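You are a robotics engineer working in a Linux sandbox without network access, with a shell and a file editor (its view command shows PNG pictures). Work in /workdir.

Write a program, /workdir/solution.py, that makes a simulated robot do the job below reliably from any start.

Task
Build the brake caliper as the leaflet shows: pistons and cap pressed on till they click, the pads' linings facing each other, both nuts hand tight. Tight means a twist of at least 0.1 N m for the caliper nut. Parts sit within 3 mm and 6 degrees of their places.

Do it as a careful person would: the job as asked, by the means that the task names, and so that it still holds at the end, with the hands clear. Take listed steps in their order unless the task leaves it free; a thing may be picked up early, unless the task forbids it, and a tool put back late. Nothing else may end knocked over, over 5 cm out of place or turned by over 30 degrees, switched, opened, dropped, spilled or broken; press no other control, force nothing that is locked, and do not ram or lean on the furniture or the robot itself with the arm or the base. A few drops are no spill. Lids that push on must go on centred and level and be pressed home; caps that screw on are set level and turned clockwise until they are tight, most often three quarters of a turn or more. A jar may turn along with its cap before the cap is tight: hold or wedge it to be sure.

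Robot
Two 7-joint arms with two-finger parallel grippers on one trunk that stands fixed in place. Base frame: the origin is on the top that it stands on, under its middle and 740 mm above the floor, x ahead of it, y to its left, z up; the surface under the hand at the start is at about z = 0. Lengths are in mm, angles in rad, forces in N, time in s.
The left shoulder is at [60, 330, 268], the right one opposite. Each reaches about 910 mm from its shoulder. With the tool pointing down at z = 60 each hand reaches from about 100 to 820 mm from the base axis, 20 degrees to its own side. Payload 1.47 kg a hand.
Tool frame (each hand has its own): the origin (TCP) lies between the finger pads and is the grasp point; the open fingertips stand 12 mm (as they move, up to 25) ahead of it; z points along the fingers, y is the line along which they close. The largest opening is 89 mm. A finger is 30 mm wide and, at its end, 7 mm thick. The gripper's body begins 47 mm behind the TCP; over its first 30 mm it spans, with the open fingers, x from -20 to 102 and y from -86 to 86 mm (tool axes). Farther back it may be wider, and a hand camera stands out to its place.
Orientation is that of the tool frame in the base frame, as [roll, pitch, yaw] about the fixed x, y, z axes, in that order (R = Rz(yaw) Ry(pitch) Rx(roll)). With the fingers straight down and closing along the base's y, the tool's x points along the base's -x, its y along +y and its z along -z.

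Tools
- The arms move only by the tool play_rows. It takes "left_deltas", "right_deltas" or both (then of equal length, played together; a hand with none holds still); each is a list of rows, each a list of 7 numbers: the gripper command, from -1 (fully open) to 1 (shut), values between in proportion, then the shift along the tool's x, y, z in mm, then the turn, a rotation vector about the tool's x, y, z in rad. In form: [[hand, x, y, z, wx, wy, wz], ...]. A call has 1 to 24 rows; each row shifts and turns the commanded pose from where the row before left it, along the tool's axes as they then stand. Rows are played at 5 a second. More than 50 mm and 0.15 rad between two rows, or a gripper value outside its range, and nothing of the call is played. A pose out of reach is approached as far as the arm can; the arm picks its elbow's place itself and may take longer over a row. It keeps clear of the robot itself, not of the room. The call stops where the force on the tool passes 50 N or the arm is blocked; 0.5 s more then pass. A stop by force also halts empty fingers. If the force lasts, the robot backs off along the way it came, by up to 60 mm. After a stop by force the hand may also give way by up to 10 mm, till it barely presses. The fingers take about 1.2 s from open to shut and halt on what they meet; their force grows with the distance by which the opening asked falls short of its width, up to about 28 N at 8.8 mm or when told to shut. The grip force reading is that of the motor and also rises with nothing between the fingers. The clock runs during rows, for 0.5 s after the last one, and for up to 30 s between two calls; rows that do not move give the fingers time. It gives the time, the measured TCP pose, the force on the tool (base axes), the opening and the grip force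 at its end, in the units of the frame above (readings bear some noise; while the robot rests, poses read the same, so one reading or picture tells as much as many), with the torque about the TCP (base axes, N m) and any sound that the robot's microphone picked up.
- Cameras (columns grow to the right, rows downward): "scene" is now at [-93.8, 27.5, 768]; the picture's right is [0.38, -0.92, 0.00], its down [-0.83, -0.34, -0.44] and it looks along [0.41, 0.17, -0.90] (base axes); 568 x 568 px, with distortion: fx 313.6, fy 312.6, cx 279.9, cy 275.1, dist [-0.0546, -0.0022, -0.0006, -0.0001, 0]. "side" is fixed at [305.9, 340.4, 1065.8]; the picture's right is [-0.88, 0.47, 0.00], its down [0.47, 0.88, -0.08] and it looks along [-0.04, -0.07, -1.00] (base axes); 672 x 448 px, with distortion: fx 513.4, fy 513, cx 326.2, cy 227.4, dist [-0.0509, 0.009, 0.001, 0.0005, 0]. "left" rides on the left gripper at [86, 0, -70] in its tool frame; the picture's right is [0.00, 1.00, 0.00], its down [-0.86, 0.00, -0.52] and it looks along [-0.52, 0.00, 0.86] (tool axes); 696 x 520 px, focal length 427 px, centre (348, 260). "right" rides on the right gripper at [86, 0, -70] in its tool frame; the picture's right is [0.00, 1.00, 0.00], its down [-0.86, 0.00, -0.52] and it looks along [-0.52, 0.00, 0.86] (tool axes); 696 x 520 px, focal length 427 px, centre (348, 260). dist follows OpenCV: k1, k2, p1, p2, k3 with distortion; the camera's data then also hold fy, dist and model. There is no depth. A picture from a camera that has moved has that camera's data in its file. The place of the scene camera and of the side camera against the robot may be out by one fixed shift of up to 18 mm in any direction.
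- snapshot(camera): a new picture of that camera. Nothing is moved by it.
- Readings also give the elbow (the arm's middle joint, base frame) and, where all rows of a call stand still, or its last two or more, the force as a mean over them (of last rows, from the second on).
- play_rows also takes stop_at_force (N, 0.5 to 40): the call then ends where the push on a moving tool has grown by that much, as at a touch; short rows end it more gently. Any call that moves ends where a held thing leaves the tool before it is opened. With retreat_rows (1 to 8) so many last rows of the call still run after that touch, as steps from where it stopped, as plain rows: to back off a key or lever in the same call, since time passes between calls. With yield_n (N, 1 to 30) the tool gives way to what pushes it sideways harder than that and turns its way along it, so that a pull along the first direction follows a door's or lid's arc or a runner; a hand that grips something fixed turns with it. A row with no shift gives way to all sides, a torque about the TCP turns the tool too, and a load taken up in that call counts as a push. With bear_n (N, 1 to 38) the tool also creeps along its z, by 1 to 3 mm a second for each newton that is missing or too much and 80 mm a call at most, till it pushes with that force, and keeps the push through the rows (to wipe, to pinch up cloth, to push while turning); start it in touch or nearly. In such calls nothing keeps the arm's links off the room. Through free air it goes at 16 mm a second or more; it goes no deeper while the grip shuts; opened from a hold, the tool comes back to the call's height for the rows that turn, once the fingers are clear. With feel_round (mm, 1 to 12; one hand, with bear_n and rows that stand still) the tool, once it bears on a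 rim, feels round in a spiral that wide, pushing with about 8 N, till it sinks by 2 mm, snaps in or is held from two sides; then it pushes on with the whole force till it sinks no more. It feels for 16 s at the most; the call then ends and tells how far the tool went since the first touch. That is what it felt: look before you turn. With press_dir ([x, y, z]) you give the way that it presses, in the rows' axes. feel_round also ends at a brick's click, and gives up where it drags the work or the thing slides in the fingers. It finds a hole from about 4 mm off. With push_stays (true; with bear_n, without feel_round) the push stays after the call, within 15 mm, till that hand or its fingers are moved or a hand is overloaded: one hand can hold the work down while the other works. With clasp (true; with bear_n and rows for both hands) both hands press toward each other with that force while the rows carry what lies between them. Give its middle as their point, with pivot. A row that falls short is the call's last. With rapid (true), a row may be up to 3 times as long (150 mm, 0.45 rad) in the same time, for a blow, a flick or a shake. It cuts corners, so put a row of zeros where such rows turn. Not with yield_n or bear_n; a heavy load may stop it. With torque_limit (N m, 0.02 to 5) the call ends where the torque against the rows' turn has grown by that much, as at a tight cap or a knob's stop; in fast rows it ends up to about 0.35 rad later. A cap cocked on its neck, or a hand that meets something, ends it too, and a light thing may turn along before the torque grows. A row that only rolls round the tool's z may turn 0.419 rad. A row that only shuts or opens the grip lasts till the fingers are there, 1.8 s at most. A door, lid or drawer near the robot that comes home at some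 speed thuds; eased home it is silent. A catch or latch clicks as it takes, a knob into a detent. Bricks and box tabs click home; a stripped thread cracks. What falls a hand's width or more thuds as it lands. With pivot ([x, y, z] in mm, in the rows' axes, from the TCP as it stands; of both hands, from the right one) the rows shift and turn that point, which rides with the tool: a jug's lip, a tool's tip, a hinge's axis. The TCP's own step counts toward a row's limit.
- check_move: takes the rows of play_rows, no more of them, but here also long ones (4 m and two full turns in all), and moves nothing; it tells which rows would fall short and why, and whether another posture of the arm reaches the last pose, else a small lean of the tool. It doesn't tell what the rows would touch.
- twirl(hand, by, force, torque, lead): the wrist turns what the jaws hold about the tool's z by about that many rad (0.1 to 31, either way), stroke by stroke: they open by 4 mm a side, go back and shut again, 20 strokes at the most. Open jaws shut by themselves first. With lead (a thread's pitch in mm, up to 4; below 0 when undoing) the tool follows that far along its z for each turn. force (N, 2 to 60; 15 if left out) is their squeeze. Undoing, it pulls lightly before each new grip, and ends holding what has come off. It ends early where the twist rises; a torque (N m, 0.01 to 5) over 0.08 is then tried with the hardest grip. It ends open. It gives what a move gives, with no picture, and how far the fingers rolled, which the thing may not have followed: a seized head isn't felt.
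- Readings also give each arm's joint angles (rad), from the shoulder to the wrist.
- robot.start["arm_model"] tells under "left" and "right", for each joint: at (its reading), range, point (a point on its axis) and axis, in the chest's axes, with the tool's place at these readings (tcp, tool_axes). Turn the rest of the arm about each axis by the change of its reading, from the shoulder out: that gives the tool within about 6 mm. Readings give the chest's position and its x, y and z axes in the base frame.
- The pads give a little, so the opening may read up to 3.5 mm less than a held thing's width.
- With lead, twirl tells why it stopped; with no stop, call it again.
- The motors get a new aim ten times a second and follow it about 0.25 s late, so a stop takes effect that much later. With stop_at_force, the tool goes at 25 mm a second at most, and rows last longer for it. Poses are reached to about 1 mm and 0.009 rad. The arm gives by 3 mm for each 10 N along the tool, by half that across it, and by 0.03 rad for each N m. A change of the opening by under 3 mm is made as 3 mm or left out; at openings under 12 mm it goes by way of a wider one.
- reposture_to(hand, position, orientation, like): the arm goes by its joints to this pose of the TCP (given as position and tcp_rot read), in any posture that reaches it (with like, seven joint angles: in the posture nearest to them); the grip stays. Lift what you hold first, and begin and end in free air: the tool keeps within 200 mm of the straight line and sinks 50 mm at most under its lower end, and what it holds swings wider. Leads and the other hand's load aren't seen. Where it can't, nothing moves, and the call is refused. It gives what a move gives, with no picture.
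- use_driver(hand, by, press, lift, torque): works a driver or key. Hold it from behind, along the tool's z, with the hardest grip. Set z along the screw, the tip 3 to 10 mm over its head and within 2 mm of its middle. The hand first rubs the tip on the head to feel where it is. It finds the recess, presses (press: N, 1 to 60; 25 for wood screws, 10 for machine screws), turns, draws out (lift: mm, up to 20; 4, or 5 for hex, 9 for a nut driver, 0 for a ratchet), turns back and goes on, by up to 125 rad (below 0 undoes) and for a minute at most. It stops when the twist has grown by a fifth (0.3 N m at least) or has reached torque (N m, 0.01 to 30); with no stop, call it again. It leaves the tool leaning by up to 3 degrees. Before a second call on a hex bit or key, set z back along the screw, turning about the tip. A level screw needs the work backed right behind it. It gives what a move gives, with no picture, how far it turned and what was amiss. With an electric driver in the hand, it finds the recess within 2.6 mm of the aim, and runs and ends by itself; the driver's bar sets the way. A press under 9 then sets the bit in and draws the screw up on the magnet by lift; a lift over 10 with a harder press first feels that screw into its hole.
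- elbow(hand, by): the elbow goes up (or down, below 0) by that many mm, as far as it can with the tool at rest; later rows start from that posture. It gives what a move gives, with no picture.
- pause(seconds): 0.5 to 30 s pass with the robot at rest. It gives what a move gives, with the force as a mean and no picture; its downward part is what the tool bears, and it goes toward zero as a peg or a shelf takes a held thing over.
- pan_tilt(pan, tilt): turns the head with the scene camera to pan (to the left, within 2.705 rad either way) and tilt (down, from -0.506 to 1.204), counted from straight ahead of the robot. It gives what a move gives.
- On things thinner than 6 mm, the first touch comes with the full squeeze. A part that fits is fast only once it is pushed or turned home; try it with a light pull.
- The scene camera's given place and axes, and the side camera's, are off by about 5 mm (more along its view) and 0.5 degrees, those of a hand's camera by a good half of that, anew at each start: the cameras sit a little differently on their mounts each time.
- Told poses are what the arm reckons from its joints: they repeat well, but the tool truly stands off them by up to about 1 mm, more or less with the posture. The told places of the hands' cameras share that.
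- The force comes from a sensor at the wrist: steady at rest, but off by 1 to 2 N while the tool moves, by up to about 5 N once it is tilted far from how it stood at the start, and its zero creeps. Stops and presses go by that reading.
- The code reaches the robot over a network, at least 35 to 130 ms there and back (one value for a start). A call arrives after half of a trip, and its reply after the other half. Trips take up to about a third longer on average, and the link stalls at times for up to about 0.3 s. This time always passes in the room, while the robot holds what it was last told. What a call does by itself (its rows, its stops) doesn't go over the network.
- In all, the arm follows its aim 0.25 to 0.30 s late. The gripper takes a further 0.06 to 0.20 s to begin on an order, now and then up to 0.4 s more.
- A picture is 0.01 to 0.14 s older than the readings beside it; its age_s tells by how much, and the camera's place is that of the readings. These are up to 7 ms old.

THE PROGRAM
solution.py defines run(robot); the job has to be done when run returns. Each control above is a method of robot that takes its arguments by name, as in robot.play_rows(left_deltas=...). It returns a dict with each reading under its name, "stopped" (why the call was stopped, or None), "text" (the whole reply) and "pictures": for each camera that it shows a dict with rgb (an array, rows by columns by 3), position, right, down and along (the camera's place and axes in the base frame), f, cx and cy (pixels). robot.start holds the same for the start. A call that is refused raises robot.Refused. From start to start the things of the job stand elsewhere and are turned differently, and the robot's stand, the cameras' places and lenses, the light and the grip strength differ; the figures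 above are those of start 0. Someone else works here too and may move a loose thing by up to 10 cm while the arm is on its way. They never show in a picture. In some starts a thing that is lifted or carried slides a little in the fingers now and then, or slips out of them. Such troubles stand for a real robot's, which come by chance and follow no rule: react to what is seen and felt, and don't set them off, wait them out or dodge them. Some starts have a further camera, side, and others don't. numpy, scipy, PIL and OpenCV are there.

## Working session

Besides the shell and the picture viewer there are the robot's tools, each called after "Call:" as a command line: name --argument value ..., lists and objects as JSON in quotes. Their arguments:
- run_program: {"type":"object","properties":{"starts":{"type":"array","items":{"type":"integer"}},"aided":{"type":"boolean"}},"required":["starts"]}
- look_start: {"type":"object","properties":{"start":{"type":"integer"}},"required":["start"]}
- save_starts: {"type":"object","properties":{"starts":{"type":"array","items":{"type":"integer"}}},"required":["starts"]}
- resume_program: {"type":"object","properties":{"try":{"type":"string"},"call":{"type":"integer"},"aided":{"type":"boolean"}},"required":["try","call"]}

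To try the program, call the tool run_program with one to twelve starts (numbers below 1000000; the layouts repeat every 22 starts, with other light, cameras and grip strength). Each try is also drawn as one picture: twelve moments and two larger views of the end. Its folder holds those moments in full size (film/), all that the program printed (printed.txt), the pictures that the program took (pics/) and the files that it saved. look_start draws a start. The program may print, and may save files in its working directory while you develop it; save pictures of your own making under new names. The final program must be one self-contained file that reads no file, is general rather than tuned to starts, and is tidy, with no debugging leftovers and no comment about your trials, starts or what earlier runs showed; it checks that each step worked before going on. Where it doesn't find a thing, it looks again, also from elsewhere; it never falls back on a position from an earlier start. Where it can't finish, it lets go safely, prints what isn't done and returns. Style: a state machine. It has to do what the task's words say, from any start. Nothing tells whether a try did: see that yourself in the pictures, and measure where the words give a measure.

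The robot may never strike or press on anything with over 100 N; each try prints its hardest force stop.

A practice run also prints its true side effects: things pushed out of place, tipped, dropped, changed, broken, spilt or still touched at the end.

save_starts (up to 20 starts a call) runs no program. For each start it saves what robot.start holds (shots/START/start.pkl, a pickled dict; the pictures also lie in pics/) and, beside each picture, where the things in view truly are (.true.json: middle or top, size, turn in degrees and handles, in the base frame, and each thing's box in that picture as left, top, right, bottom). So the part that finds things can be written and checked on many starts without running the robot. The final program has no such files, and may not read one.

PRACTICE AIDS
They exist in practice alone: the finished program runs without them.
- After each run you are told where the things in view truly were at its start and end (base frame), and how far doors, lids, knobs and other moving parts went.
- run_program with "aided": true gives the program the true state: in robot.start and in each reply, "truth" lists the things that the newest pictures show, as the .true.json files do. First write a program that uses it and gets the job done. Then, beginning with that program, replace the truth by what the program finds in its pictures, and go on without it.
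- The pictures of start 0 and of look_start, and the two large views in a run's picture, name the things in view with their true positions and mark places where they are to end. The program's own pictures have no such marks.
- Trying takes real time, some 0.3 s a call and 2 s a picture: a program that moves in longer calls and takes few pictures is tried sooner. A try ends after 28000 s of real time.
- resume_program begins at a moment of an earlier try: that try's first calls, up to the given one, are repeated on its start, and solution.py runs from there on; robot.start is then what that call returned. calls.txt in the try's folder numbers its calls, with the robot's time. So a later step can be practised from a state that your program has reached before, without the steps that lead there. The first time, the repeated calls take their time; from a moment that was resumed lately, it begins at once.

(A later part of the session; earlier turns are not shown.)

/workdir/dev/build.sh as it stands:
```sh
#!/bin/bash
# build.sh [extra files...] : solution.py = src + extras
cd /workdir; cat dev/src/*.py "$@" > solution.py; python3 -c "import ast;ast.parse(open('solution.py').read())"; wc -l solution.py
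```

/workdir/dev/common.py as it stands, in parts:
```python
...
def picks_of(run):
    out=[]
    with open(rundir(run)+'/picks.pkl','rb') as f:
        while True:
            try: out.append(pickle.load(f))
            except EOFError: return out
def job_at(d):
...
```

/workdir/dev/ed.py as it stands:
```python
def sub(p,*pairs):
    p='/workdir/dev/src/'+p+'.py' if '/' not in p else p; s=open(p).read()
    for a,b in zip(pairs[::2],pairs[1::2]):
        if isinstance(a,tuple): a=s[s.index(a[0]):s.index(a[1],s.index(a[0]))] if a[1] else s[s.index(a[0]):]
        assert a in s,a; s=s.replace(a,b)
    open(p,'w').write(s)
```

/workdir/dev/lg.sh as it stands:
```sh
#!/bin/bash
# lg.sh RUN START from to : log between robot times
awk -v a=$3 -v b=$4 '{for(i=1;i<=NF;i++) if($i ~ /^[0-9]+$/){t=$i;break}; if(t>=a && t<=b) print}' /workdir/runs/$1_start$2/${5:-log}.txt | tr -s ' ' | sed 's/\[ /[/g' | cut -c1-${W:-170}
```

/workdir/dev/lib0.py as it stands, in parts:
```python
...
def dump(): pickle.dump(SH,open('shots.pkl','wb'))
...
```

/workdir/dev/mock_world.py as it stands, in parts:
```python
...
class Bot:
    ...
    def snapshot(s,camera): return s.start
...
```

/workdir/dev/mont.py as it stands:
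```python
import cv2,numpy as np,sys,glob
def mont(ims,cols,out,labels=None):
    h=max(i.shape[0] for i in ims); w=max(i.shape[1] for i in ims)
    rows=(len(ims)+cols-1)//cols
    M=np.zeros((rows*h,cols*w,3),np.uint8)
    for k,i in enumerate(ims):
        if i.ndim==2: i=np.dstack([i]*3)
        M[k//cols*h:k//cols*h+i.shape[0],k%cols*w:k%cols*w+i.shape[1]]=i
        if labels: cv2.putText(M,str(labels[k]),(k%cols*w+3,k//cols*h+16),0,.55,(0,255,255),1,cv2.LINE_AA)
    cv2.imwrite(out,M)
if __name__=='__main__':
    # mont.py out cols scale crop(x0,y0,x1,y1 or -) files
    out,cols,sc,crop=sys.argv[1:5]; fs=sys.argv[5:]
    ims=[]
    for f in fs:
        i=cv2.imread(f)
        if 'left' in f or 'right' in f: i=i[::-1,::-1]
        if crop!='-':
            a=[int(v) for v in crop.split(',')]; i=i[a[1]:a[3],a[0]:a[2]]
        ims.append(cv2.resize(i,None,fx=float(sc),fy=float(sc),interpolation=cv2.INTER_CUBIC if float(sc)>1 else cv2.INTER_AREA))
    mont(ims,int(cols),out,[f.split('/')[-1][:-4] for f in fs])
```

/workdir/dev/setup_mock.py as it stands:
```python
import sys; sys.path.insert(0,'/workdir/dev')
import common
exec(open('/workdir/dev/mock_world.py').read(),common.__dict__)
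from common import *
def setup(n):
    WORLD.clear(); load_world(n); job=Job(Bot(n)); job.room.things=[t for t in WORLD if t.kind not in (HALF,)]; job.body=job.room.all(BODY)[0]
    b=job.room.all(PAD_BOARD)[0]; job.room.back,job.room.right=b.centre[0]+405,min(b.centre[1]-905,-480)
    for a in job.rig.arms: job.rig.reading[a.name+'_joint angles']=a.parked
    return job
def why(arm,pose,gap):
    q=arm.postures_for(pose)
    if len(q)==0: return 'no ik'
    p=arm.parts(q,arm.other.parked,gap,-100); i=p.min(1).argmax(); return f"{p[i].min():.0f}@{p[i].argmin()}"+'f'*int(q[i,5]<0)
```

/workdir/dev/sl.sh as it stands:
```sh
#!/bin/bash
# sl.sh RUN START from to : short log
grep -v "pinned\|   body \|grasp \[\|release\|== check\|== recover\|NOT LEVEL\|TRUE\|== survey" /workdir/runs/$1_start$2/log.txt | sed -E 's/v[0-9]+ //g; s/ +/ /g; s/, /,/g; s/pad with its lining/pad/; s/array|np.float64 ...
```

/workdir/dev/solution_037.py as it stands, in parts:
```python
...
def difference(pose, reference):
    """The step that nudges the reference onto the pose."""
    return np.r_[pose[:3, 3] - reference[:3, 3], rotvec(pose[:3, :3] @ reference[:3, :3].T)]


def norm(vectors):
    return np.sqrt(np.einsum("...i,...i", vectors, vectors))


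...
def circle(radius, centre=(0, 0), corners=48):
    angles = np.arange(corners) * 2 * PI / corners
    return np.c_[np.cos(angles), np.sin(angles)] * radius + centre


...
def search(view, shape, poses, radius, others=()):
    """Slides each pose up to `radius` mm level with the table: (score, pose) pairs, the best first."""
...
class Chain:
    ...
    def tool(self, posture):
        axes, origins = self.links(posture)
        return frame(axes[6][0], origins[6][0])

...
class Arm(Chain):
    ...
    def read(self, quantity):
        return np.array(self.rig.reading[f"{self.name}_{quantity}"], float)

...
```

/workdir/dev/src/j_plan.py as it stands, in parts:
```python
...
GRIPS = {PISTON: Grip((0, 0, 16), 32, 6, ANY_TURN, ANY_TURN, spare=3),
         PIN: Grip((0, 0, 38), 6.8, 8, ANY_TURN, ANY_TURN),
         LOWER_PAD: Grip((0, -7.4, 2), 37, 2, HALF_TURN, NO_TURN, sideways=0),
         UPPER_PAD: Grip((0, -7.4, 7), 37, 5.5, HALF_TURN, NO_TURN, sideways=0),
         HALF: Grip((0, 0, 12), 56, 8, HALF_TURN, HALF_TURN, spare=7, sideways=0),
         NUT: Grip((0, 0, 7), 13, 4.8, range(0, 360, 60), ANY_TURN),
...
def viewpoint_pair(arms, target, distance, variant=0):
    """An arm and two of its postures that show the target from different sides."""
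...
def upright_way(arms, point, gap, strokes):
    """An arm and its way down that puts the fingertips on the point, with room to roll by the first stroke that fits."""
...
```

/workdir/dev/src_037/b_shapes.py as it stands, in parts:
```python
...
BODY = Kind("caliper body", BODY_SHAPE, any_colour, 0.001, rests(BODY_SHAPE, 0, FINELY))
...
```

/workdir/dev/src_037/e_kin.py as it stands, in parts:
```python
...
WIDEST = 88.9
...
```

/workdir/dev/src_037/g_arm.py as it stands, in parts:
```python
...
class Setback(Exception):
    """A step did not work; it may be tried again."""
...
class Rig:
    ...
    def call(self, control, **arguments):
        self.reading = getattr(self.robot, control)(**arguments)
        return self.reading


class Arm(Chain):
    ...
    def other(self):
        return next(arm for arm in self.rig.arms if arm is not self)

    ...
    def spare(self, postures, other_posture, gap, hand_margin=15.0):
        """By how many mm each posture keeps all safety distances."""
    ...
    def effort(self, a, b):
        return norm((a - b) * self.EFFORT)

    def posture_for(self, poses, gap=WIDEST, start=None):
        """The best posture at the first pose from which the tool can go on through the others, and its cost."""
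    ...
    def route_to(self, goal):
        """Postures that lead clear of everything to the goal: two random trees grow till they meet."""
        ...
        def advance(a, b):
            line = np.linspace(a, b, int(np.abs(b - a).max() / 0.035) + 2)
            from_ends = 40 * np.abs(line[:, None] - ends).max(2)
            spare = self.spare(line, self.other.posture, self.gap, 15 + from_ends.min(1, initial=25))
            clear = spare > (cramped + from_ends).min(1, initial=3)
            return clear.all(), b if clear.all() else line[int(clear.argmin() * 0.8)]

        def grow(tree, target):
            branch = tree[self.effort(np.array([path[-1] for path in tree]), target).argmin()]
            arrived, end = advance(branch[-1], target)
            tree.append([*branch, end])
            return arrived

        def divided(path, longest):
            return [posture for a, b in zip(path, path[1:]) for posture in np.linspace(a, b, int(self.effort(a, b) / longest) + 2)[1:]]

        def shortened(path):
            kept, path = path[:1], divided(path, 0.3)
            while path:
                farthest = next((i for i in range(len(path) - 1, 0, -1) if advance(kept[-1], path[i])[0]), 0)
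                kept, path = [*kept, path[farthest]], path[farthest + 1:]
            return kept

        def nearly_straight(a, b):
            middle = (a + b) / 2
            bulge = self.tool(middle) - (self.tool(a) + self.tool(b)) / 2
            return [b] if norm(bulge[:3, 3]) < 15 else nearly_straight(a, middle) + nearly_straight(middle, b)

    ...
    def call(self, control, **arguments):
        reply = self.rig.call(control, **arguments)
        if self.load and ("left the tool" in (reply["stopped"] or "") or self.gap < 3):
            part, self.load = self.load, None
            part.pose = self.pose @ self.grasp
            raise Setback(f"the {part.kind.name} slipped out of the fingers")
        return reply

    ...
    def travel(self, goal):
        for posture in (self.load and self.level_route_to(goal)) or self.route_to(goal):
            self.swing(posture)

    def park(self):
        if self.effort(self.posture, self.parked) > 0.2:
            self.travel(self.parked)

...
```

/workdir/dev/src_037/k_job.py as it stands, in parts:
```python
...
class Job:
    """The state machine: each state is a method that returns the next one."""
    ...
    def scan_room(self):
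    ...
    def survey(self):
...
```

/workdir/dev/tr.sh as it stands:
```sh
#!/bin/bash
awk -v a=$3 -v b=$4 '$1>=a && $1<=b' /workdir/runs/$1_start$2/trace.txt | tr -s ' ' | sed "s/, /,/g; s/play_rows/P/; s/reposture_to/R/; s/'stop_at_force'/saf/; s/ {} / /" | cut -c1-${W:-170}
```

View /workdir/runs/038_start408/pics/630_scene.png

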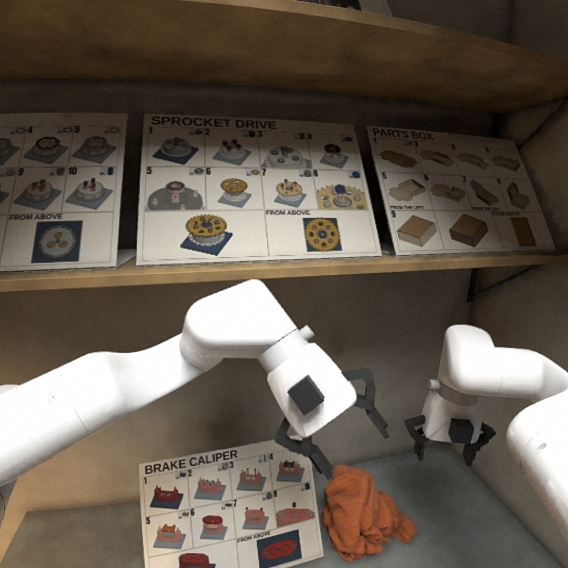

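```bash
cd /workdir; cat > solution.py <<'EOF'
def run(robot):
    r = robot.start
    for k in ('left_position','left_tcp_rot','left_joint angles','left_elbow'):
        print(k, r.get(k))
EOF
```

```text
(no output)
```

Call:
resume_program --try "037_start408" --call 572

```text
start 408: the program ran to its end; ended at 1191 s after 0 calls; force stops 0; side effects: none; picture: runs/039_start408/film.png
truly, at the start (base frame, mm): caliper body middle [191.0, -88.0, 60.0], turned -89.0 degrees; pad pin middle [175.0, 90.0, 32.0], turned -90.0 degrees; brake pad middle [271.0, 190.0, 23.0], turned -90.0 degrees; pad pin middle [175.0, 50.0, 32.0], turned -90.0 degrees; brake pad middle [271.0, 80.0, 23.0], turned 90.0 degrees; outer caliper half middle [289.0, -364.0, 34.0], turned 83.0 degrees; brake piston middle [175.0, 210.0, 20.0], turned -90.0 degrees; caliper nut middle [156.0, -221.0, 15.0], turned -51.0 degrees; brake piston middle [175.0, 147.0, 20.0], turned -90.0 degrees; caliper nut middle [133.0, -254.0, 8.0], turned 0.0 degrees; bleed nipple cap middle [212.0, -369.0, 16.0], turned 87.0 degrees; brake caliper leaflet middle [486.0, -12.0, 133.0], turned -87.0 degrees; orange t-shirt middle [467.0, -348.0, 44.0], its own corners (two of the hem, then the upper outer ends) [[373.0, -356.0, 4.0], [477.0, -329.0, 2.0], [386.0, -477.0, 12.0], [398.0, -288.0, 1.0]], the middle of its top edge [577.0, -380.0, 5.0], 12% lying open; brake pad board middle [225.0, 135.0, 12.0], turned -90.0 degrees; caliper parts board middle [233.0, -312.0, 9.0], turned -95.0 degrees
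truly, at the end (base frame, mm): caliper body middle [190.0, -87.0, 60.0], turned -88.0 degrees; pad pin middle [209.0, -60.0, 61.0], turned -133.0 degrees; brake pad middle [192.0, -86.0, 65.0], turned -88.0 degrees; pad pin middle [211.0, -112.0, 61.0], turned -55.0 degrees; brake pad middle [192.0, -87.0, 74.0], turned 92.0 degrees; outer caliper half middle [189.0, -87.0, 102.0], turned 92.0 degrees; brake piston middle [184.0, -106.0, 49.0], turned -89.0 degrees; caliper nut middle [192.0, -144.0, 112.0], turned 98.0 degrees; brake piston middle [183.0, -69.0, 49.0], turned -40.0 degrees; caliper nut middle [187.0, -30.0, 112.0], turned 142.0 degrees; bleed nipple cap middle [212.0, -369.0, 16.0], turned 87.0 degrees; orange t-shirt middle [467.0, -348.0, 44.0], its own corners (two of the hem, then the upper outer ends) [[373.0, -356.0, 4.0], [477.0, -329.0, 2.0], [386.0, -477.0, 12.0], [398.0, -288.0, 1.0]], the middle of its top edge [577.0, -380.0, 5.0], 12% lying open; caliper parts board middle [233.0, -312.0, 9.0], turned -95.0 degrees
left_position [146.8, -261.2, 506.8]
left_tcp_rot [2.079, 0.606, -0.8]
left_joint angles [0.326, 0.543, 1.11, 1.243, 0.656, 1.381, 0.819]
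left_elbow [206.9, 229.9, 506.9]
```

```bash
cd /workdir; cp dev/solution_037.py solution.py; cd dev; cat > t.py <<'EOF'
from common import *
d=picks_of((37,408))[-1]; job=job_at(d)
L,R=job.rig.arms
q0=np.array([0.326, 0.543, 1.11, 1.243, 0.656, 1.381, 0.819]); q1=np.array([0.136, 0.316, 1.009, 1.18, 0.513, 1.541, 0.887])
print(L.parts(np.linspace(q0,q1,5),R.parked,88))
job.rig.reading['left_joint angles']=L.parked
import re
for s in range(400,412):
    rows=[l.split() for l in open(f'/workdir/runs/037_start{s}/trace.txt')]
    txt=open(f'/workdir/runs/037_start{s}/trace.txt').read().splitlines()
    P=[np.array(eval(re.search(r'\[[^\]]*\] F',l).group()[:-2])) for l in txt]
    n=0
    for i in range(1,len(rows)):
        if rows[i][1]==rows[i-1][1]=='reposture_to' and rows[i][2]==rows[i-1][2]:
            n+=1; dt=float(rows[i][0])-float(rows[i-1][0])
            if dt>3.3: print(s,rows[i][0],rows[i][2],round(dt,1),P[i-1],P[i])
    print(s,n)
EOF
python3 t.py; cat exp_refuse.py exp_margin.py
```

```text
[[  38.05   76.09  243.62  115.93 2182.79    6.75  244.72  265.44   43.71   86.4   249.07]
 [  38.05   76.09  243.62  115.9  2217.59   23.21  239.63  267.64   19.97   71.81  245.92]
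 [  38.05   76.09  243.62  115.88 2257.2    44.95  233.96  268.76   -3.33   57.36  242.77]
 [  38.05   76.09  243.62  115.87 2302.2    70.5   227.64  269.85  -26.1    43.02  239.62]
 [  38.05   76.09  243.62  115.87 2353.     98.42  220.6   270.76  -48.24   28.79  236.47]]
400 108.5 left 3.7 [252.7  36.7 219. ] [171.2 -79.4 178.4]
400 844.3 right 3.6 [ 196.6 -457.4   88.7] [ 186.1 -454.9   77.2]
400 143
401 763.2 right 4.3 [255.9 231.8 333.5] [192.8 201.1 148.4]
401 242
402 112
403 788.8 right 4.0 [ 330.6 -228.5  227.4] [ 309.5 -111.   231.5]
403 270
404 1147.5 right 3.9 [ 331.1 -227.9  226.6] [ 309.9 -110.5  231.4]
404 252
405 135
406 1208.9 right 3.4 [ -5.6 172.5 260.4] [ 89.6 174.6 183.3]
406 234
407 146
408 325.5 right 3.4 [309.9 -62.6 223.6] [216.2 -92.6 133.5]
408 337.5 right 3.6 [328.7 -52.7 313.3] [ 232.  -109.3  133.2]
408 1185.9 left 4.2 [ 32.7 289.8 742.6] [ 79.9  95.4 695.4]
408 203
409 625.5 right 4.0 [ 330.7 -228.2  227.5] [ 309.9 -110.6  232.1]
409 172
410 138
411 169


def run(robot):
    rig = Rig(robot); arm = rig.arms[0]
    rig.room.things = [Thing(Kind("u", Shape([Layer(rectangle(130, 700, -700, 700), 0, 125), Layer(rectangle(480, 700, -200, 700), 0, 255)], 100), any_colour, 0, []), np.eye(4))]
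    arm.other.park()
    a, b = np.array([-0.06, -0.85, -0.55, 2.88, -1.6, 0.49, -1.53]), np.array([0.08, -0.64, -0.12, 2.79, -2.28, -0.19, -1.99])
    def go(q):
        pose = arm.tool(q); t = rig.reading['time_s']
        try:
            r = rig.call("reposture_to", hand='left', position=pose[:3, 3].tolist(), like=q.tolist(), orientation=Rotation.from_matrix(pose[:3, :3]).as_euler("xyz").tolist())
            log('ok', q, arm.posture - q, r['time_s'] - t, r['stopped']); return True
        except robot.Refused as e:
            log('REFUSED', q, e); return False
    arm.travel(a)
    for s in (1, .25, .5, .72, .85, 1.15, 1.3, 1.6):
        log('share', s)
        if go(a + s * (b - a)): go(a)
    log('stepwise')
    for s in (.25, .5, .75, 1, 1.25, 1.5, 1.25, 1, .75, .5, .25, 0): go(a + s * (b - a))


def run(robot):
    rig = Rig(robot); out = []
    for a in rig.arms: a.park()
    for arm, home, cases in ((rig.arms[1], (260, -40, 260), [((0, 0), b) for b in (-0.9, -0.45, 0, 0.45)]), (rig.arms[0], (260, -120, 260), [((60, -330), b) for b in (0.3, 0.8, 1.3)])):
        arm.reach([shift(*home) @ DOWN])
        for gap in (88.9, 22):
            arm.open_to(gap)
            for (c, b), z, yaw in itertools.product(cases, (35, 85), (0, 60, 90, 135, 179, -60, -90, -135)):
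                d = np.array([np.cos(b), np.sin(b), 0])
                poses = [shift(*(np.r_[c, z] + d * r)) @ turn(Z * (b + np.radians(yaw))) @ DOWN for r in np.arange(210, 78, -6)]
                poses = [shift(*home) @ turn(Z * (b + np.radians(yaw)) / 2) @ DOWN] + poses
                rows = [[arm.command, *difference(inverse(p) @ q, np.eye(4))] for p, q in zip([arm.pose] + poses, poses)]
                r = robot.check_move(**{arm.name + '_deltas': np.array(rows).tolist()})
                out.append(dict(arm=arm.name, gap=gap, b=b, z=z, yaw=yaw, poses=poses, text=r['text'], q=arm.posture, oq=arm.other.posture))
        arm.open_to(WIDEST)
    pickle.dump(out, open('margin.pkl', 'wb'))
```

```bash
cd /workdir
cat > dev/exp_detour.py <<'EOF'


import pickle, time
def run(robot):
    job = Job(robot); rig = job.rig; rng = np.random.default_rng(SEED)
    job.scan_room(); job.survey()
    out = open('swings.pkl', 'wb'); call = rig.call
    def logged(control, **k):
        if control != 'reposture_to': return call(control, **k)
        arm = rig.arms[k['hand'] == 'right']
        t = call('pause', seconds=0.5)['time_s'] if rig.fresh else rig.reading['time_s']; rig.fresh = False
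        rec = dict(arm=arm.name, a=arm.posture, b=np.array(k['like']), o=arm.other.posture, gap=arm.gap)
        try:
            r = call(control, **k); rec.update(dt=r['time_s'] - t, got=arm.posture, stop=r['stopped'], lean=[x for x in r if 'lean' in x]); return r
        except robot.Refused as e:
            rec.update(refused=str(e)); rig.fresh = True; raise
        finally:
            pickle.dump(rec, out); out.flush()
    rig.call = logged; t0 = time.time()
    while time.time() - t0 < 1200:
        target = np.array([rng.uniform(130, 340), rng.uniform(-420, 420), 15.])
        try:
            if rng.random() < 0.5:
                arm, postures = viewpoint_pair(rig.arms, target, 170, rng.integers(3))
            else:
                arm, way = upright_way(rig.arms, target + 50 * Z, WIDEST, (0,)); postures = [arm.posture_for(way)[0]]
            rig.fresh = True; arm.other.park()
            for q in postures: rig.fresh = True; arm.travel(q)
        except job.mishaps as e:
            for a in rig.arms: a.refused.clear()
SEED = 1
EOF
dev/build.sh dev/exp_detour.py
```

```text
2073 solution.py
```

Call:
resume_program --try "037_start408" --call 0

```text
refused: call: 1 to 704 in that try
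```

```bash
cd /workdir; cat dev/build_resume.py; head -3 runs/037_start408/calls.txt
```

```text
"""build_resume.py start ndone bodyx bodyy yaw hx hy hz [max_states] [setbacks]"""
import sys,pickle,subprocess
a=[float(x) for x in sys.argv[1:]]; a+=[99,1][len(a)-8:]
m=pickle.load(open(f'/workdir/shots/{int(a[0])%22}/start.pkl','rb'))['arm_model']
open('/tmp/resume_hook.py','w').write(f'''

def run(robot):
    _, n, bx, by, yaw, hx, hy, hz, most, setbacks = {a}
    for h in ('left', 'right'):
        r = robot.play_rows(**{{h + '_deltas': [[-1, 0, 0, 0, 0, 0, 0]]}})
    r = dict(robot.pause(seconds=1)); r['pictures'] = {{h: robot.snapshot(camera=h)['pictures'][h] for h in ('left', 'right')}}
    r['arm_model'] = {m!r}
    robot.start.update(r)
    job = Job(robot); job.setbacks = int(setbacks)
    job.body = Thing(BODY, shift(bx, by) @ turn(Z * np.radians(yaw)), SURE)
    for s in job.steps[:int(n)]: s.part = Thing(s.kind, job.body.pose @ s.seat, 1); s.done = True
    job.room.things = [job.body, *job.fitted]
    job.step.handled = Thing(job.step.kind, shift(hx, hy, hz)); first = job.step
    state = job.recover
    while state and most > 0 and not first.done:
        most -= 1
        try: state = state()
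        except job.mishaps as mishap: state = job.retry(mishap, job.recover)
    print('step done:', first.done)
''')
subprocess.run(['/workdir/dev/build.sh','/workdir/dev/dbg.py','/tmp/resume_hook.py'])
1 2.5 s reposture_to
2 4.7 s reposture_to
3 6.0 s reposture_to
```

```bash
cd /workdir; cat > dev/build_exp.py <<'EOF'
"""build_exp.py start expfile : an experiment that can be run by resume_program"""
import sys,pickle,subprocess
m=pickle.load(open(f'/workdir/shots/{int(sys.argv[1])%22}/start.pkl','rb'))['arm_model']
open('/tmp/exp_hook.py','w').write(f'''

_run = run
def run(robot):
    r = dict(robot.pause(seconds=1)); r['pictures'] = {{h: robot.snapshot(camera=h)['pictures'][h] for h in ('left', 'right')}}
    r['arm_model'] = {m!r}
    robot.start.update(r); _run(robot)
''')
subprocess.run(['/workdir/dev/build.sh',*sys.argv[2:],'/tmp/exp_hook.py'])
EOF
python3 dev/build_exp.py 408 dev/exp_detour.py
```

```text
2080 solution.py
```

Call:
resume_program --try "037_start408" --call 1

```text
start 408: the program ran to its end; ended at 1351 s after 914 calls; force stops 0; side effects: none; picture: runs/040_start408/film.png
truly, at the start (base frame, mm): caliper body middle [191.0, -88.0, 60.0], turned -89.0 degrees; pad pin middle [175.0, 90.0, 32.0], turned -90.0 degrees; brake pad middle [271.0, 190.0, 23.0], turned -90.0 degrees; pad pin middle [175.0, 50.0, 32.0], turned -90.0 degrees; brake pad middle [271.0, 80.0, 23.0], turned 90.0 degrees; outer caliper half middle [289.0, -364.0, 34.0], turned 83.0 degrees; brake piston middle [175.0, 210.0, 20.0], turned -90.0 degrees; caliper nut middle [156.0, -221.0, 15.0], turned -51.0 degrees; brake piston middle [175.0, 147.0, 20.0], turned -90.0 degrees; caliper nut middle [133.0, -254.0, 8.0], turned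 0.0 degrees; bleed nipple cap middle [212.0, -369.0, 16.0], turned 87.0 degrees; brake caliper leaflet middle [486.0, -12.0, 133.0], turned -87.0 degrees; orange t-shirt middle [467.0, -348.0, 44.0], its own corners (two of the hem, then the upper outer ends) [[373.0, -356.0, 4.0], [477.0, -329.0, 2.0], [386.0, -477.0, 12.0], [398.0, -288.0, 1.0]], the middle of its top edge [577.0, -380.0, 5.0], 12% lying open; brake pad board middle [225.0, 135.0, 12.0], turned -90.0 degrees; caliper parts board middle [233.0, -312.0, 9.0], turned -95.0 degrees
truly, at the end (base frame, mm): caliper body middle [191.0, -88.0, 60.0], turned -89.0 degrees; pad pin middle [175.0, 90.0, 32.0], turned -90.0 degrees; brake pad middle [271.0, 190.0, 23.0], turned -90.0 degrees; pad pin middle [175.0, 50.0, 32.0], turned -90.0 degrees; brake pad middle [271.0, 80.0, 23.0], turned 90.0 degrees; outer caliper half middle [289.0, -364.0, 34.0], turned 83.0 degrees; brake piston middle [175.0, 210.0, 20.0], turned -90.0 degrees; caliper nut middle [156.0, -221.0, 15.0], turned -51.0 degrees; brake piston middle [175.0, 147.0, 20.0], turned -90.0 degrees; caliper nut middle [133.0, -254.0, 8.0], turned 0.0 degrees; bleed nipple cap middle [212.0, -369.0, 16.0], turned 87.0 degrees; caliper parts board middle [233.0, -312.0, 9.0], turned -95.0 degrees; orange t-shirt middle [467.0, -348.0, 44.0], its own corners (two of the hem, then the upper outer ends) [[373.0, -356.0, 4.0], [477.0, -329.0, 2.0], [386.0, -477.0, 12.0], [398.0, -288.0, 1.0]], the middle of its top edge [577.0, -380.0, 5.0], 12% lying open; brake caliper leaflet middle [486.0, -12.0, 133.0], turned -87.0 degrees; brake pad board middle [225.0, 135.0, 12.0], turned -90.0 degrees
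```

```bash
cd /workdir; cp dev/solution_037.py solution.py; cd dev; cat > t_swings.py <<'EOF'
from common import *
d=picks_of((37,408))[0]; job=job_at(d)
S=[]
with open(sys.argv[1]+'/swings.pkl','rb') as f:
    while True:
        try: S.append(pickle.load(f))
        except EOFError: break
print(len(S),'refused',sum('refused' in s for s in S))
ok=[s for s in S if 'dt' in s]
D=np.array([np.abs(s['b']-s['a']) for s in ok]); T=np.array([s['dt'] for s in ok])
arms={a.name:a for a in job.rig.arms}
mm=np.array([norm(difference(arms[s['arm']].tool(s['a']),arms[s['arm']].tool(s['b']))[:3]) for s in ok])
rr=np.array([norm(difference(arms[s['arm']].tool(s['a']),arms[s['arm']].tool(s['b']))[3:]) for s in ok])
E=np.array([np.abs(s['got']-s['b']).max() for s in ok])
print('miss',np.percentile(E,[50,90,99,100]))
im=np.full((420,1260,3),255,np.uint8)
for k,(x,m) in enumerate(((D.max(1),2.5),(mm,400),(rr,2.5))):
    for a,t in zip(x,T): cv2.circle(im,(int(k*420+10+a/m*400),int(410-t*70)),2,(0,0,0),-1)
    cv2.line(im,(k*420+10,0),(k*420+10,420),(200,0,0))
for t in range(6): cv2.line(im,(0,410-70*t),(1260,410-70*t),(200,200,200))
cv2.imwrite('/workdir/v/a.png',im)
for s,t,dm,m_,e in sorted(zip(ok,T,D.max(1),mm,E),key=lambda x:-x[1])[:12]:
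    a=arms[s['arm']]; p=a.parts(np.linspace(s['a'],s['b'],20),s['o'],s['gap']).min(0)
    print(s['arm'][0],round(t,1),round(dm,2),round(m_),round(e,2),p.round().astype(int))
for s in S:
    if 'refused' in s:
        a=arms[s['arm']]; p=a.parts(np.linspace(s['a'],s['b'],20),s['o'],s['gap']).min(0)
        print('REF',s['arm'][0],s['a'],s['b'],p.round().astype(int),s['refused'][:60])
EOF
python3 t_swings.py ../runs/040_start408
```

```text
695 refused 0
miss [0.03 0.11 0.26 0.69]
r 3.4 1.57 90 0.01 [  38   76  117  118 1057  283  173  102  151   19   28]
r 3.3 2.3 189 0.05 [ 38  76 129 116 876 306 176 141 135   8  88]
l 3.1 2.08 89 0.01 [  38   55  133  116 1228  204   33  110  165   12  104]
r 2.9 1.18 3 0.03 [ 38  52 105 116 768 401 191 200 147  32  50]
r 2.9 1.24 30 0.04 [ 38  51  81 120 628 486 176 366 165   7  40]
l 2.8 1.11 32 0.01 [ 38  76 244 118 451  35  55 184 183  13 149]
l 2.8 1.2 3 0.04 [  38   72  161  116 1398  201   34  111  170   13  133]
l 2.7 1.02 183 0.06 [ 38  76 244 125 817 111  77 191  97  23 148]
l 2.5 1.57 135 0.03 [  38   62  138  116 1356  117  180  110   82   32  109]
l 2.5 0.83 142 0.02 [ 38  76 221 116 602  56  26 149 139  68 203]
l 2.5 1.52 125 0.01 [ 38  76 244 116 361  17  45 171 154  21  78]
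r 2.5 1.57 107 0.02 [  38   76  166  116 1103  336  173  211  135   70  118]
```

View /workdir/v/a.png

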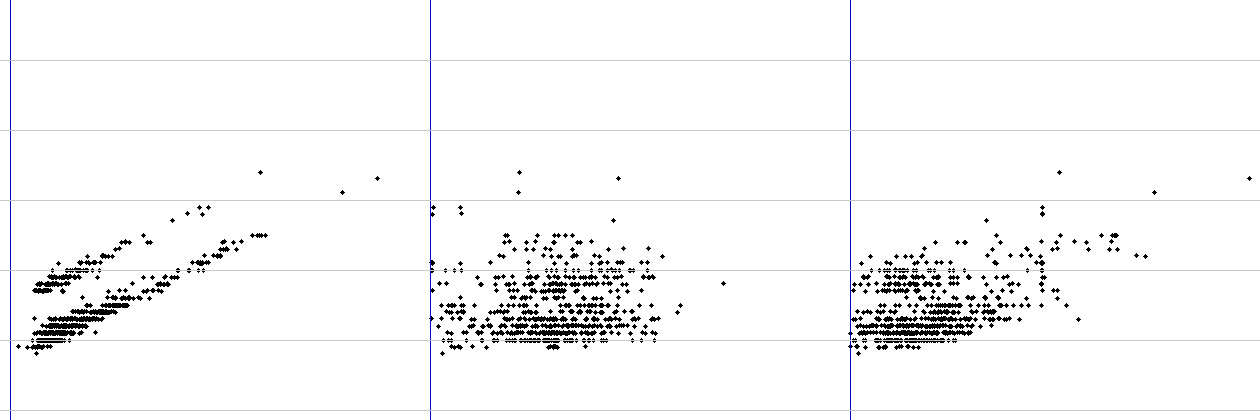

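```bash
cd /workdir/dev; cat ed.py; cat > t_routes.py <<'EOF'
from setup_mock import *
import time
from multiprocessing import Pool
def one(n):
    job=setup(n); rig=job.rig; rng=np.random.default_rng(n); out=[]
    def go(arm,q):
        t=time.process_time()
        try: r=arm.route_to(q)
        except Setback: out.append((1,time.process_time()-t,0,0,999,0)); arm.refused.clear(); r=None
        if r:
            P=np.array([arm.posture,*r]); line=np.vstack([np.linspace(a,b,6) for a,b in zip(P,P[1:])])
            far=np.abs(line[:,None]-P[[0,-1]]).max(2).min(1)>.5
            out.append((0,time.process_time()-t,arm.effort(P[1:],P[:-1]).sum()-arm.effort(P[0],P[-1]),max(arm.tool(p)[2,3] for p in P),arm.parts(line,arm.other.posture,88)[far,5].min(initial=999),len(r)))
        rig.reading[arm.name+'_joint angles']=q
    for t in [t for t in job.room.things if t.kind in GRIPS]+[job.body]:
        for mode in range(2):
            try:
                if mode: arm,qs=viewpoint_pair(rig.arms,t.centre,170,rng.integers(3))
                else: arm,way=upright_way(rig.arms,t.centre+(20 if t.kind is not BODY else 70)*Z,WIDEST,(0,)); qs=[arm.posture_for(way)[0]]
            except Setback: continue
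            if arm.effort(arm.other.posture,arm.other.parked)>.2: go(arm.other,arm.other.parked)
            for q in qs: go(arm,q)
            if rng.random()<.6: go(arm,arm.parked)
    return out
if __name__=='__main__':
    with Pool(int(os.cpu_count())) as p: R=np.array(sum(p.map(one,[0,2,3,4,8,9,12,13,14,17,18,20]),[]))
    print(len(R),'fail',R[:,0].sum())
    for k,n in enumerate(['cpu','extra','top','other','steps'],1): print(n,np.percentile(R[:,k],[0,1,5,50,90,99,100]))
EOF
nproc; time OMP_NUM_THREADS=1 python3 t_routes.py
```

```text
def sub(p,*pairs):
    p='/workdir/dev/src/'+p+'.py' if '/' not in p else p; s=open(p).read()
    for a,b in zip(pairs[::2],pairs[1::2]):
        if isinstance(a,tuple): a=s[s.index(a[0]):s.index(a[1],s.index(a[0]))] if a[1] else s[s.index(a[0]):]
        assert a in s,a; s=s.replace(a,b)
    open(p,'w').write(s)
2
502 fail 0.0
cpu [0.01 0.01 0.01 0.02 0.38 1.17 2.39]
extra [-0.   -0.   -0.    0.    0.51  1.58  2.37]
top [ 75.93  82.49  91.02 267.48 360.25 504.42 829.63]
other [  3.99  10.8   84.01 425.22 999.   999.   999.  ]
steps [ 1.  1.  1.  4. 10. 12. 14.]
real	1m10.845s
user	2m2.683s
sys	0m0.303s
```

```bash
cd /workdir/dev; cat > t.py <<'EOF'
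from ed import sub
sub('g_arm',
'''    def spare(self, postures, other_posture, gap, hand_margin=15.0):
        """By how many mm each posture keeps all safety distances."""''',
'''    def spare(self, postures, other_posture, gap, hand_margin=15.0, berth=0.0):
        """By how many mm each posture keeps all safety distances; `berth` widens those that matter under way."""''',
'foreign) - 28,','foreign) - 28 - 2 * berth,',
'HEAD_BALLS) - 30,','HEAD_BALLS) - 30 - berth,',
'HEAD_BALLS) - 8,','HEAD_BALLS) - 8 - berth,',
'[self.load]) - hand_margin,','[self.load]) - hand_margin - berth,',
'''"""Postures that lead clear of everything to the goal: two random trees grow till they meet."""''',
'''"""Postures that lead clear of everything to the goal: the shortest of a few ways that random trees find."""''',
'self.gap, 15 + from_ends.min(1, initial=25))','self.gap, berth=from_ends.min(1, initial=25))',
('        trees = [[[end]] for end in ends]','    def level_route_to'),
'''        def paths():
            trees, spread = [[[end]] for end in ends], 0.0
            for attempt in range(6000):
                one, other = trees[::1 if attempt % 2 else -1]
                scatter = chance.normal(0, spread * chance.uniform(0.2, 1), 7)
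                grow(one, np.clip(ends[0] + (ends[1] - ends[0]) * chance.random() + scatter, self.low, self.high))
                spread = min(spread + 0.04, 1.2)
                if grow(other, one[-1][-1]):
                    yield np.array(shortened(shortened(trees[1][-1] + trees[0][-1][-2::-1])[::-1]))
                    trees, spread = [[[end]] for end in ends], 0.0

        found = [ends] if advance(*ends)[0] else list(itertools.islice(paths(), 5))
        if not found:
            self.refused.append(goal)
            raise Setback(f"no clear way for the {self.name} arm")
        path = divided(min(found, key=lambda path: self.effort(path[1:], path[:-1]).sum()), 0.9)
        return [posture for a, b in zip([ends[0], *path], path) for posture in nearly_straight(a, b)]

''')
EOF
python3 t.py; time OMP_NUM_THREADS=1 python3 t_routes.py
```

```text
502 fail 0.0
cpu [ 0.    0.    0.    0.19  2.64 17.44 50.39]
extra [-0.   -0.   -0.    0.    0.27  0.86  2.27]
top [  75.93   82.49   92.7   258.54  360.15  403.13 1047.53]
other [ 44.85  49.25  59.66 400.37 999.   999.   999.  ]
steps [ 1.    1.    1.    4.   10.   12.99 16.  ]
real	5m42.977s
user	10m44.988s
sys	0m0.372s
```

```bash
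cd /workdir; for s in 401 404 409; do echo "--- $s"; dev/sl.sh 037 $s | grep -n '!!\|False' | cut -c1-170; grep -c . runs/037_start$s/printed.txt; done; cat runs/037_start409/printed.txt | cut -c1-150
```

```text
--- 401
1:56 !! survey ('the body is not to be seen')
2
--- 404
30:914 !! insert Refused('it found no way there; nothing moved')
33:1098 !! insert Refused('it found no way there; nothing moved')
3
--- 409
19:472 !! pick ('the pad down slipped out of the fingers')
22:593 !! insert ('the pad down slipped out of the fingers')
36:1308 == screw nut cpu1 False
37:1327 == screw nut cpu1 False
5
Setback: the pad with its lining down slipped out of the fingers
Setback: the pad with its lining down slipped out of the fingers
Setback: the nut is not fast
Setback: the nut is not fast
The caliper is built.
```

```bash
cd /workdir/dev; sed -i 's/^        rig.reading\[arm.name+._joint angles.\]=q/        if out[-1][1]>9 or out[-1][3]>480: print(n,arm.name,np.round(out[-1],1),arm.posture,q,arm.tool(arm.posture)[:3,3].round(),arm.tool(q)[:3,3].round(),arm.parts(np.array([arm.posture,q]),arm.other.posture,88).min(0).round())\n&/' t_routes.py; time OMP_NUM_THREADS=1 python3 t_routes.py
```

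```text
2 left [  0.    9.8   1.1 246.  170.    9. ] [-2.2  -0.1   0.    2.1   0.    1.14  0.  ] [-0.88  0.22  2.07  2.6  -0.31  0.67 -0.49] [-201.  688.  246.] [187. -11.  91.] [  38.   63.  135.  125. 1428.  120.  102.   33.   98.   40.  102.]
17 left [  0.   11.3   0.5 397.3  49.3  10. ] [-2.2  -0.1   0.    2.1   0.    1.14  0.  ] [-1.65 -1.16  2.56  0.7   0.54  1.38  0.07] [-201.  688.  246.] [ 261. -353.   97.] [ 38.  76. 244. 123. 330.  19.  50. 318. 195.  50.  88.]
17 left [ 0.  26.9  0.8 97.4 47.2  2. ] [-1.65 -1.16  2.56  0.7   0.54  1.38  0.07] [-1.66 -1.17  2.58  0.69  0.53  1.37 -1.11] [ 261. -353.   97.] [ 260. -354.   91.] [ 38.  76. 244. 123. 287.  19.  50. 294. 189.  40.  86.]
17 left [  0.   19.9   1.1 153.6  48.    3. ] [-1.66 -1.17  2.58  0.69  0.53  1.37 -1.11] [-1.66 -1.15  2.61  0.73  0.49  1.35 -2.31] [ 260. -354.   91.] [ 259. -352.   91.] [ 38.  76. 244. 116. 287.  15.  50. 293. 189.  40.  78.]
12 left [  0.   12.7   0.5 347.2  49.6  12. ] [-2.2  -0.1   0.    2.1   0.    1.14  0.  ] [ 1.08  1.35  1.2   0.57 -1.14  1.57  0.55] [-201.  688.  246.] [ 212. -369.   98.] [ 38.  76. 244. 117. 168.  27.  98. 310. 182.  45. 114.]
12 left [  0.   27.7   0.5 368.2  49.5  11. ] [ 1.08  1.35  1.2   0.57 -1.14  1.57  0.55] [-2.2  -0.1   0.    2.1   0.    1.14  0.  ] [ 212. -369.   98.] [-201.  688.  246.] [ 38.  76. 244. 117. 168.  27.  98. 310. 182.  45. 114.]
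12 left [  0.   37.4   2.3 667.3  52.5  13. ] [-2.2  -0.1   0.    2.1   0.    1.14  0.  ] [-2.06 -1.62 -1.01  0.61 -2.07  1.84  2.21] [-201.  688.  246.] [ 214. -368.   91.] [ 38.  76. 244. 125. 143.  24.  39. 280.  24.  43.  71.]
12 left [  0.   12.7   0.6 121.8  46.7   3. ] [-2.06 -1.62 -1.01  0.61 -2.07  1.84  2.21] [-2.04 -1.59 -1.06  0.55 -2.02  1.81  0.99] [ 214. -368.   91.] [ 214. -370.   91.] [ 38.  76. 244. 116. 143.  18.  39. 280.  24.  39.  71.]
12 left [   0.    32.9    2.  1047.5   55.1   16. ] [-2.04 -1.59 -1.06  0.55 -2.02  1.81  0.99] [-2.2  -0.1   0.    2.1   0.    1.14  0.  ] [ 214. -370.   91.] [-201.  688.  246.] [ 38.  76. 244. 116. 294.  18.  39. 316.  30.  39.  77.]
502 fail 0.0
cpu [ 0.    0.    0.    0.18  2.62 12.73 37.42]
extra [-0.   -0.   -0.    0.    0.27  0.86  2.27]
top [  75.93   82.49   92.7   258.54  360.15  403.13 1047.53]
other [ 44.85  49.25  59.66 400.37 999.   999.   999.  ]
steps [ 1.    1.    1.    4.   10.   12.99 16.  ]
real	5m9.844s
user	9m34.679s
sys	0m0.393s
```

```bash
cd /workdir; W=200 dev/tr.sh 037 409 1195 1345 | grep -v "pause\| R " ; dev/lg.sh 037 409 1180 1440 | grep -v pinned
```

```text
1219.7 twirl left {'by': 12,'force': 20,'torque': 0.2,'lead': 1.25} [210.6,20.5,142.8] F [0.5,-0.1,0.2] M [0.02,0.07,0.0] gap 21.3 0.0 {'fingers rolled': 12.008,'strokes': 5}
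1280.8 twirl left {'by': 12,'force': 20,'torque': 0.2,'lead': 1.25} [209.6,20.3,140.6] F [0.7,0.2,0.5] M [-0.03,0.1,0.0] gap 21.3 0.0 {'fingers rolled': 12.008,'strokes': 6}
1304.8 twirl left {'by': 12,'force': 20,'torque': 0.2,'lead': 1.25} [209.9,19.5,144.4] F [0.9,0.5,0.5] M [-0.04,0.14,0.0] gap 0.0 22.5 the grip shut on nothing {'fingers rolled': 1.501,'strokes': 2}
1306.2 P left [209.8,19.4,144.3] F [0.8,0.1,0.5] M [-0.03,0.12,0.0] gap 24.7 0.2 
1307.8 P left [209.5,19.1,194.3] F [0.5,0.3,0.2] M [-0.05,0.08,-0.01] gap 24.7 0.2 
1310.6 P left [211.0,19.8,186.5] F [0.5,0.2,0.3] M [-0.05,0.07,-0.01] gap 88.9 0.0 
1318.5 P left [209.1,19.4,186.4] F [0.3,0.0,0.2] M [-0.01,0.04,0.0] gap 24.7 0.1 
1322.0 P left [210.6,20.7,157.3] F [0.2,0.1,0.1] M [-0.03,0.02,-0.01] gap 24.7 0.0 
1324.7 P left {saf: 4} [211.0,20.8,133.4] F [0.7,0.6,0.7] M [-0.07,0.06,0.0] gap 25.1 0.0 stopped in row 9 (left hand): TOUCH 
1325.5 P left [211.0,20.8,133.4] F [0.9,0.6,0.5] M [-0.06,0.11,0.0] gap 24.7 0.1 
1327.1 P left [211.1,20.9,184.1] F [0.5,0.1,0.1] M [-0.02,0.05,-0.01] gap 24.7 0.0 
1329.9 P left [209.3,19.5,185.9] F [0.6,-0.1,0.3] M [0.01,0.09,0.0] gap 88.9 0.0 
1338.0 P left [208.8,21.1,186.4] F [0.4,0.2,0.2] M [-0.02,0.06,0.0] gap 24.7 0.0 
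1341.7 P left [210.1,21.3,158.2] F [0.6,0.2,0.4] M [-0.04,0.08,0.0] gap 24.7 0.0 
1344.0 P left {saf: 4} [210.1,21.0,134.1] F [0.5,0.2,-0.1] M [-0.04,0.07,0.0] gap 24.7 0.1 
1308 == screw nut cpu1 False
v90 v91 1315 body [1.01 -0.5 -0.6 -0.09 0.02 0.27] z -1.17 0.51 
1315 == check nut cpu1
v92 1320 body [-0.17 -0.06 0.1 -0.03 -0.04 -0.13] z -1.06 0.46 
1327 == screw nut cpu1 False
v93 v94 1334 body [0.21 0.21 0.17 0.07 -0.01 0.07] z -0.89 0.62 
1334 == check nut cpu1
v95 1340 body [-0.45 0.16 0.58 0.03 0.06 -0.06] z -0.31 0.7 
1359 == screw nut cpu1 True
v96 v97 1368 body [0.36 -0.43 -0.12 -0.08 -0.04 0.03] z -0.43 0.63 
1368 == check nut cpu1
1379 == inspect cap cpu1 [203.66 -271.48 16.7 ] tilt 0.0 score 0.91
v100 1402 == pick cap cpu8 left [-8.34 -0. 28.1 ] lean 9.8 gap 10.6 6.7 q6 1.47 
1408 grasp [-0.02 -0.07 -0.36 -0.15 -1.09 -0.13] 0.73 
v101 1408 body [0.85 -0.89 0.68 0.02 0.03 0.14] z 0.25 0.79 
1411 grasp [0.01 0.07 -0.13 0.07 0.06 0.05] 0.69 
v102 1411 body [-0. 0.3 0.26 0. 0.05 -0.09] z 0.51 0.75 
1416 release [-0.56 -0.34 0.83 -0.26 0.1 60.08] F [0.2 0.4 1.5]
1419 == insert cap cpu1 q6 1.76
v103 1423 body [0.69 0.19 0.48 0.1 -0.17 0.14] z 0.99 0.78 
1436 == press cap cpu0 True
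```

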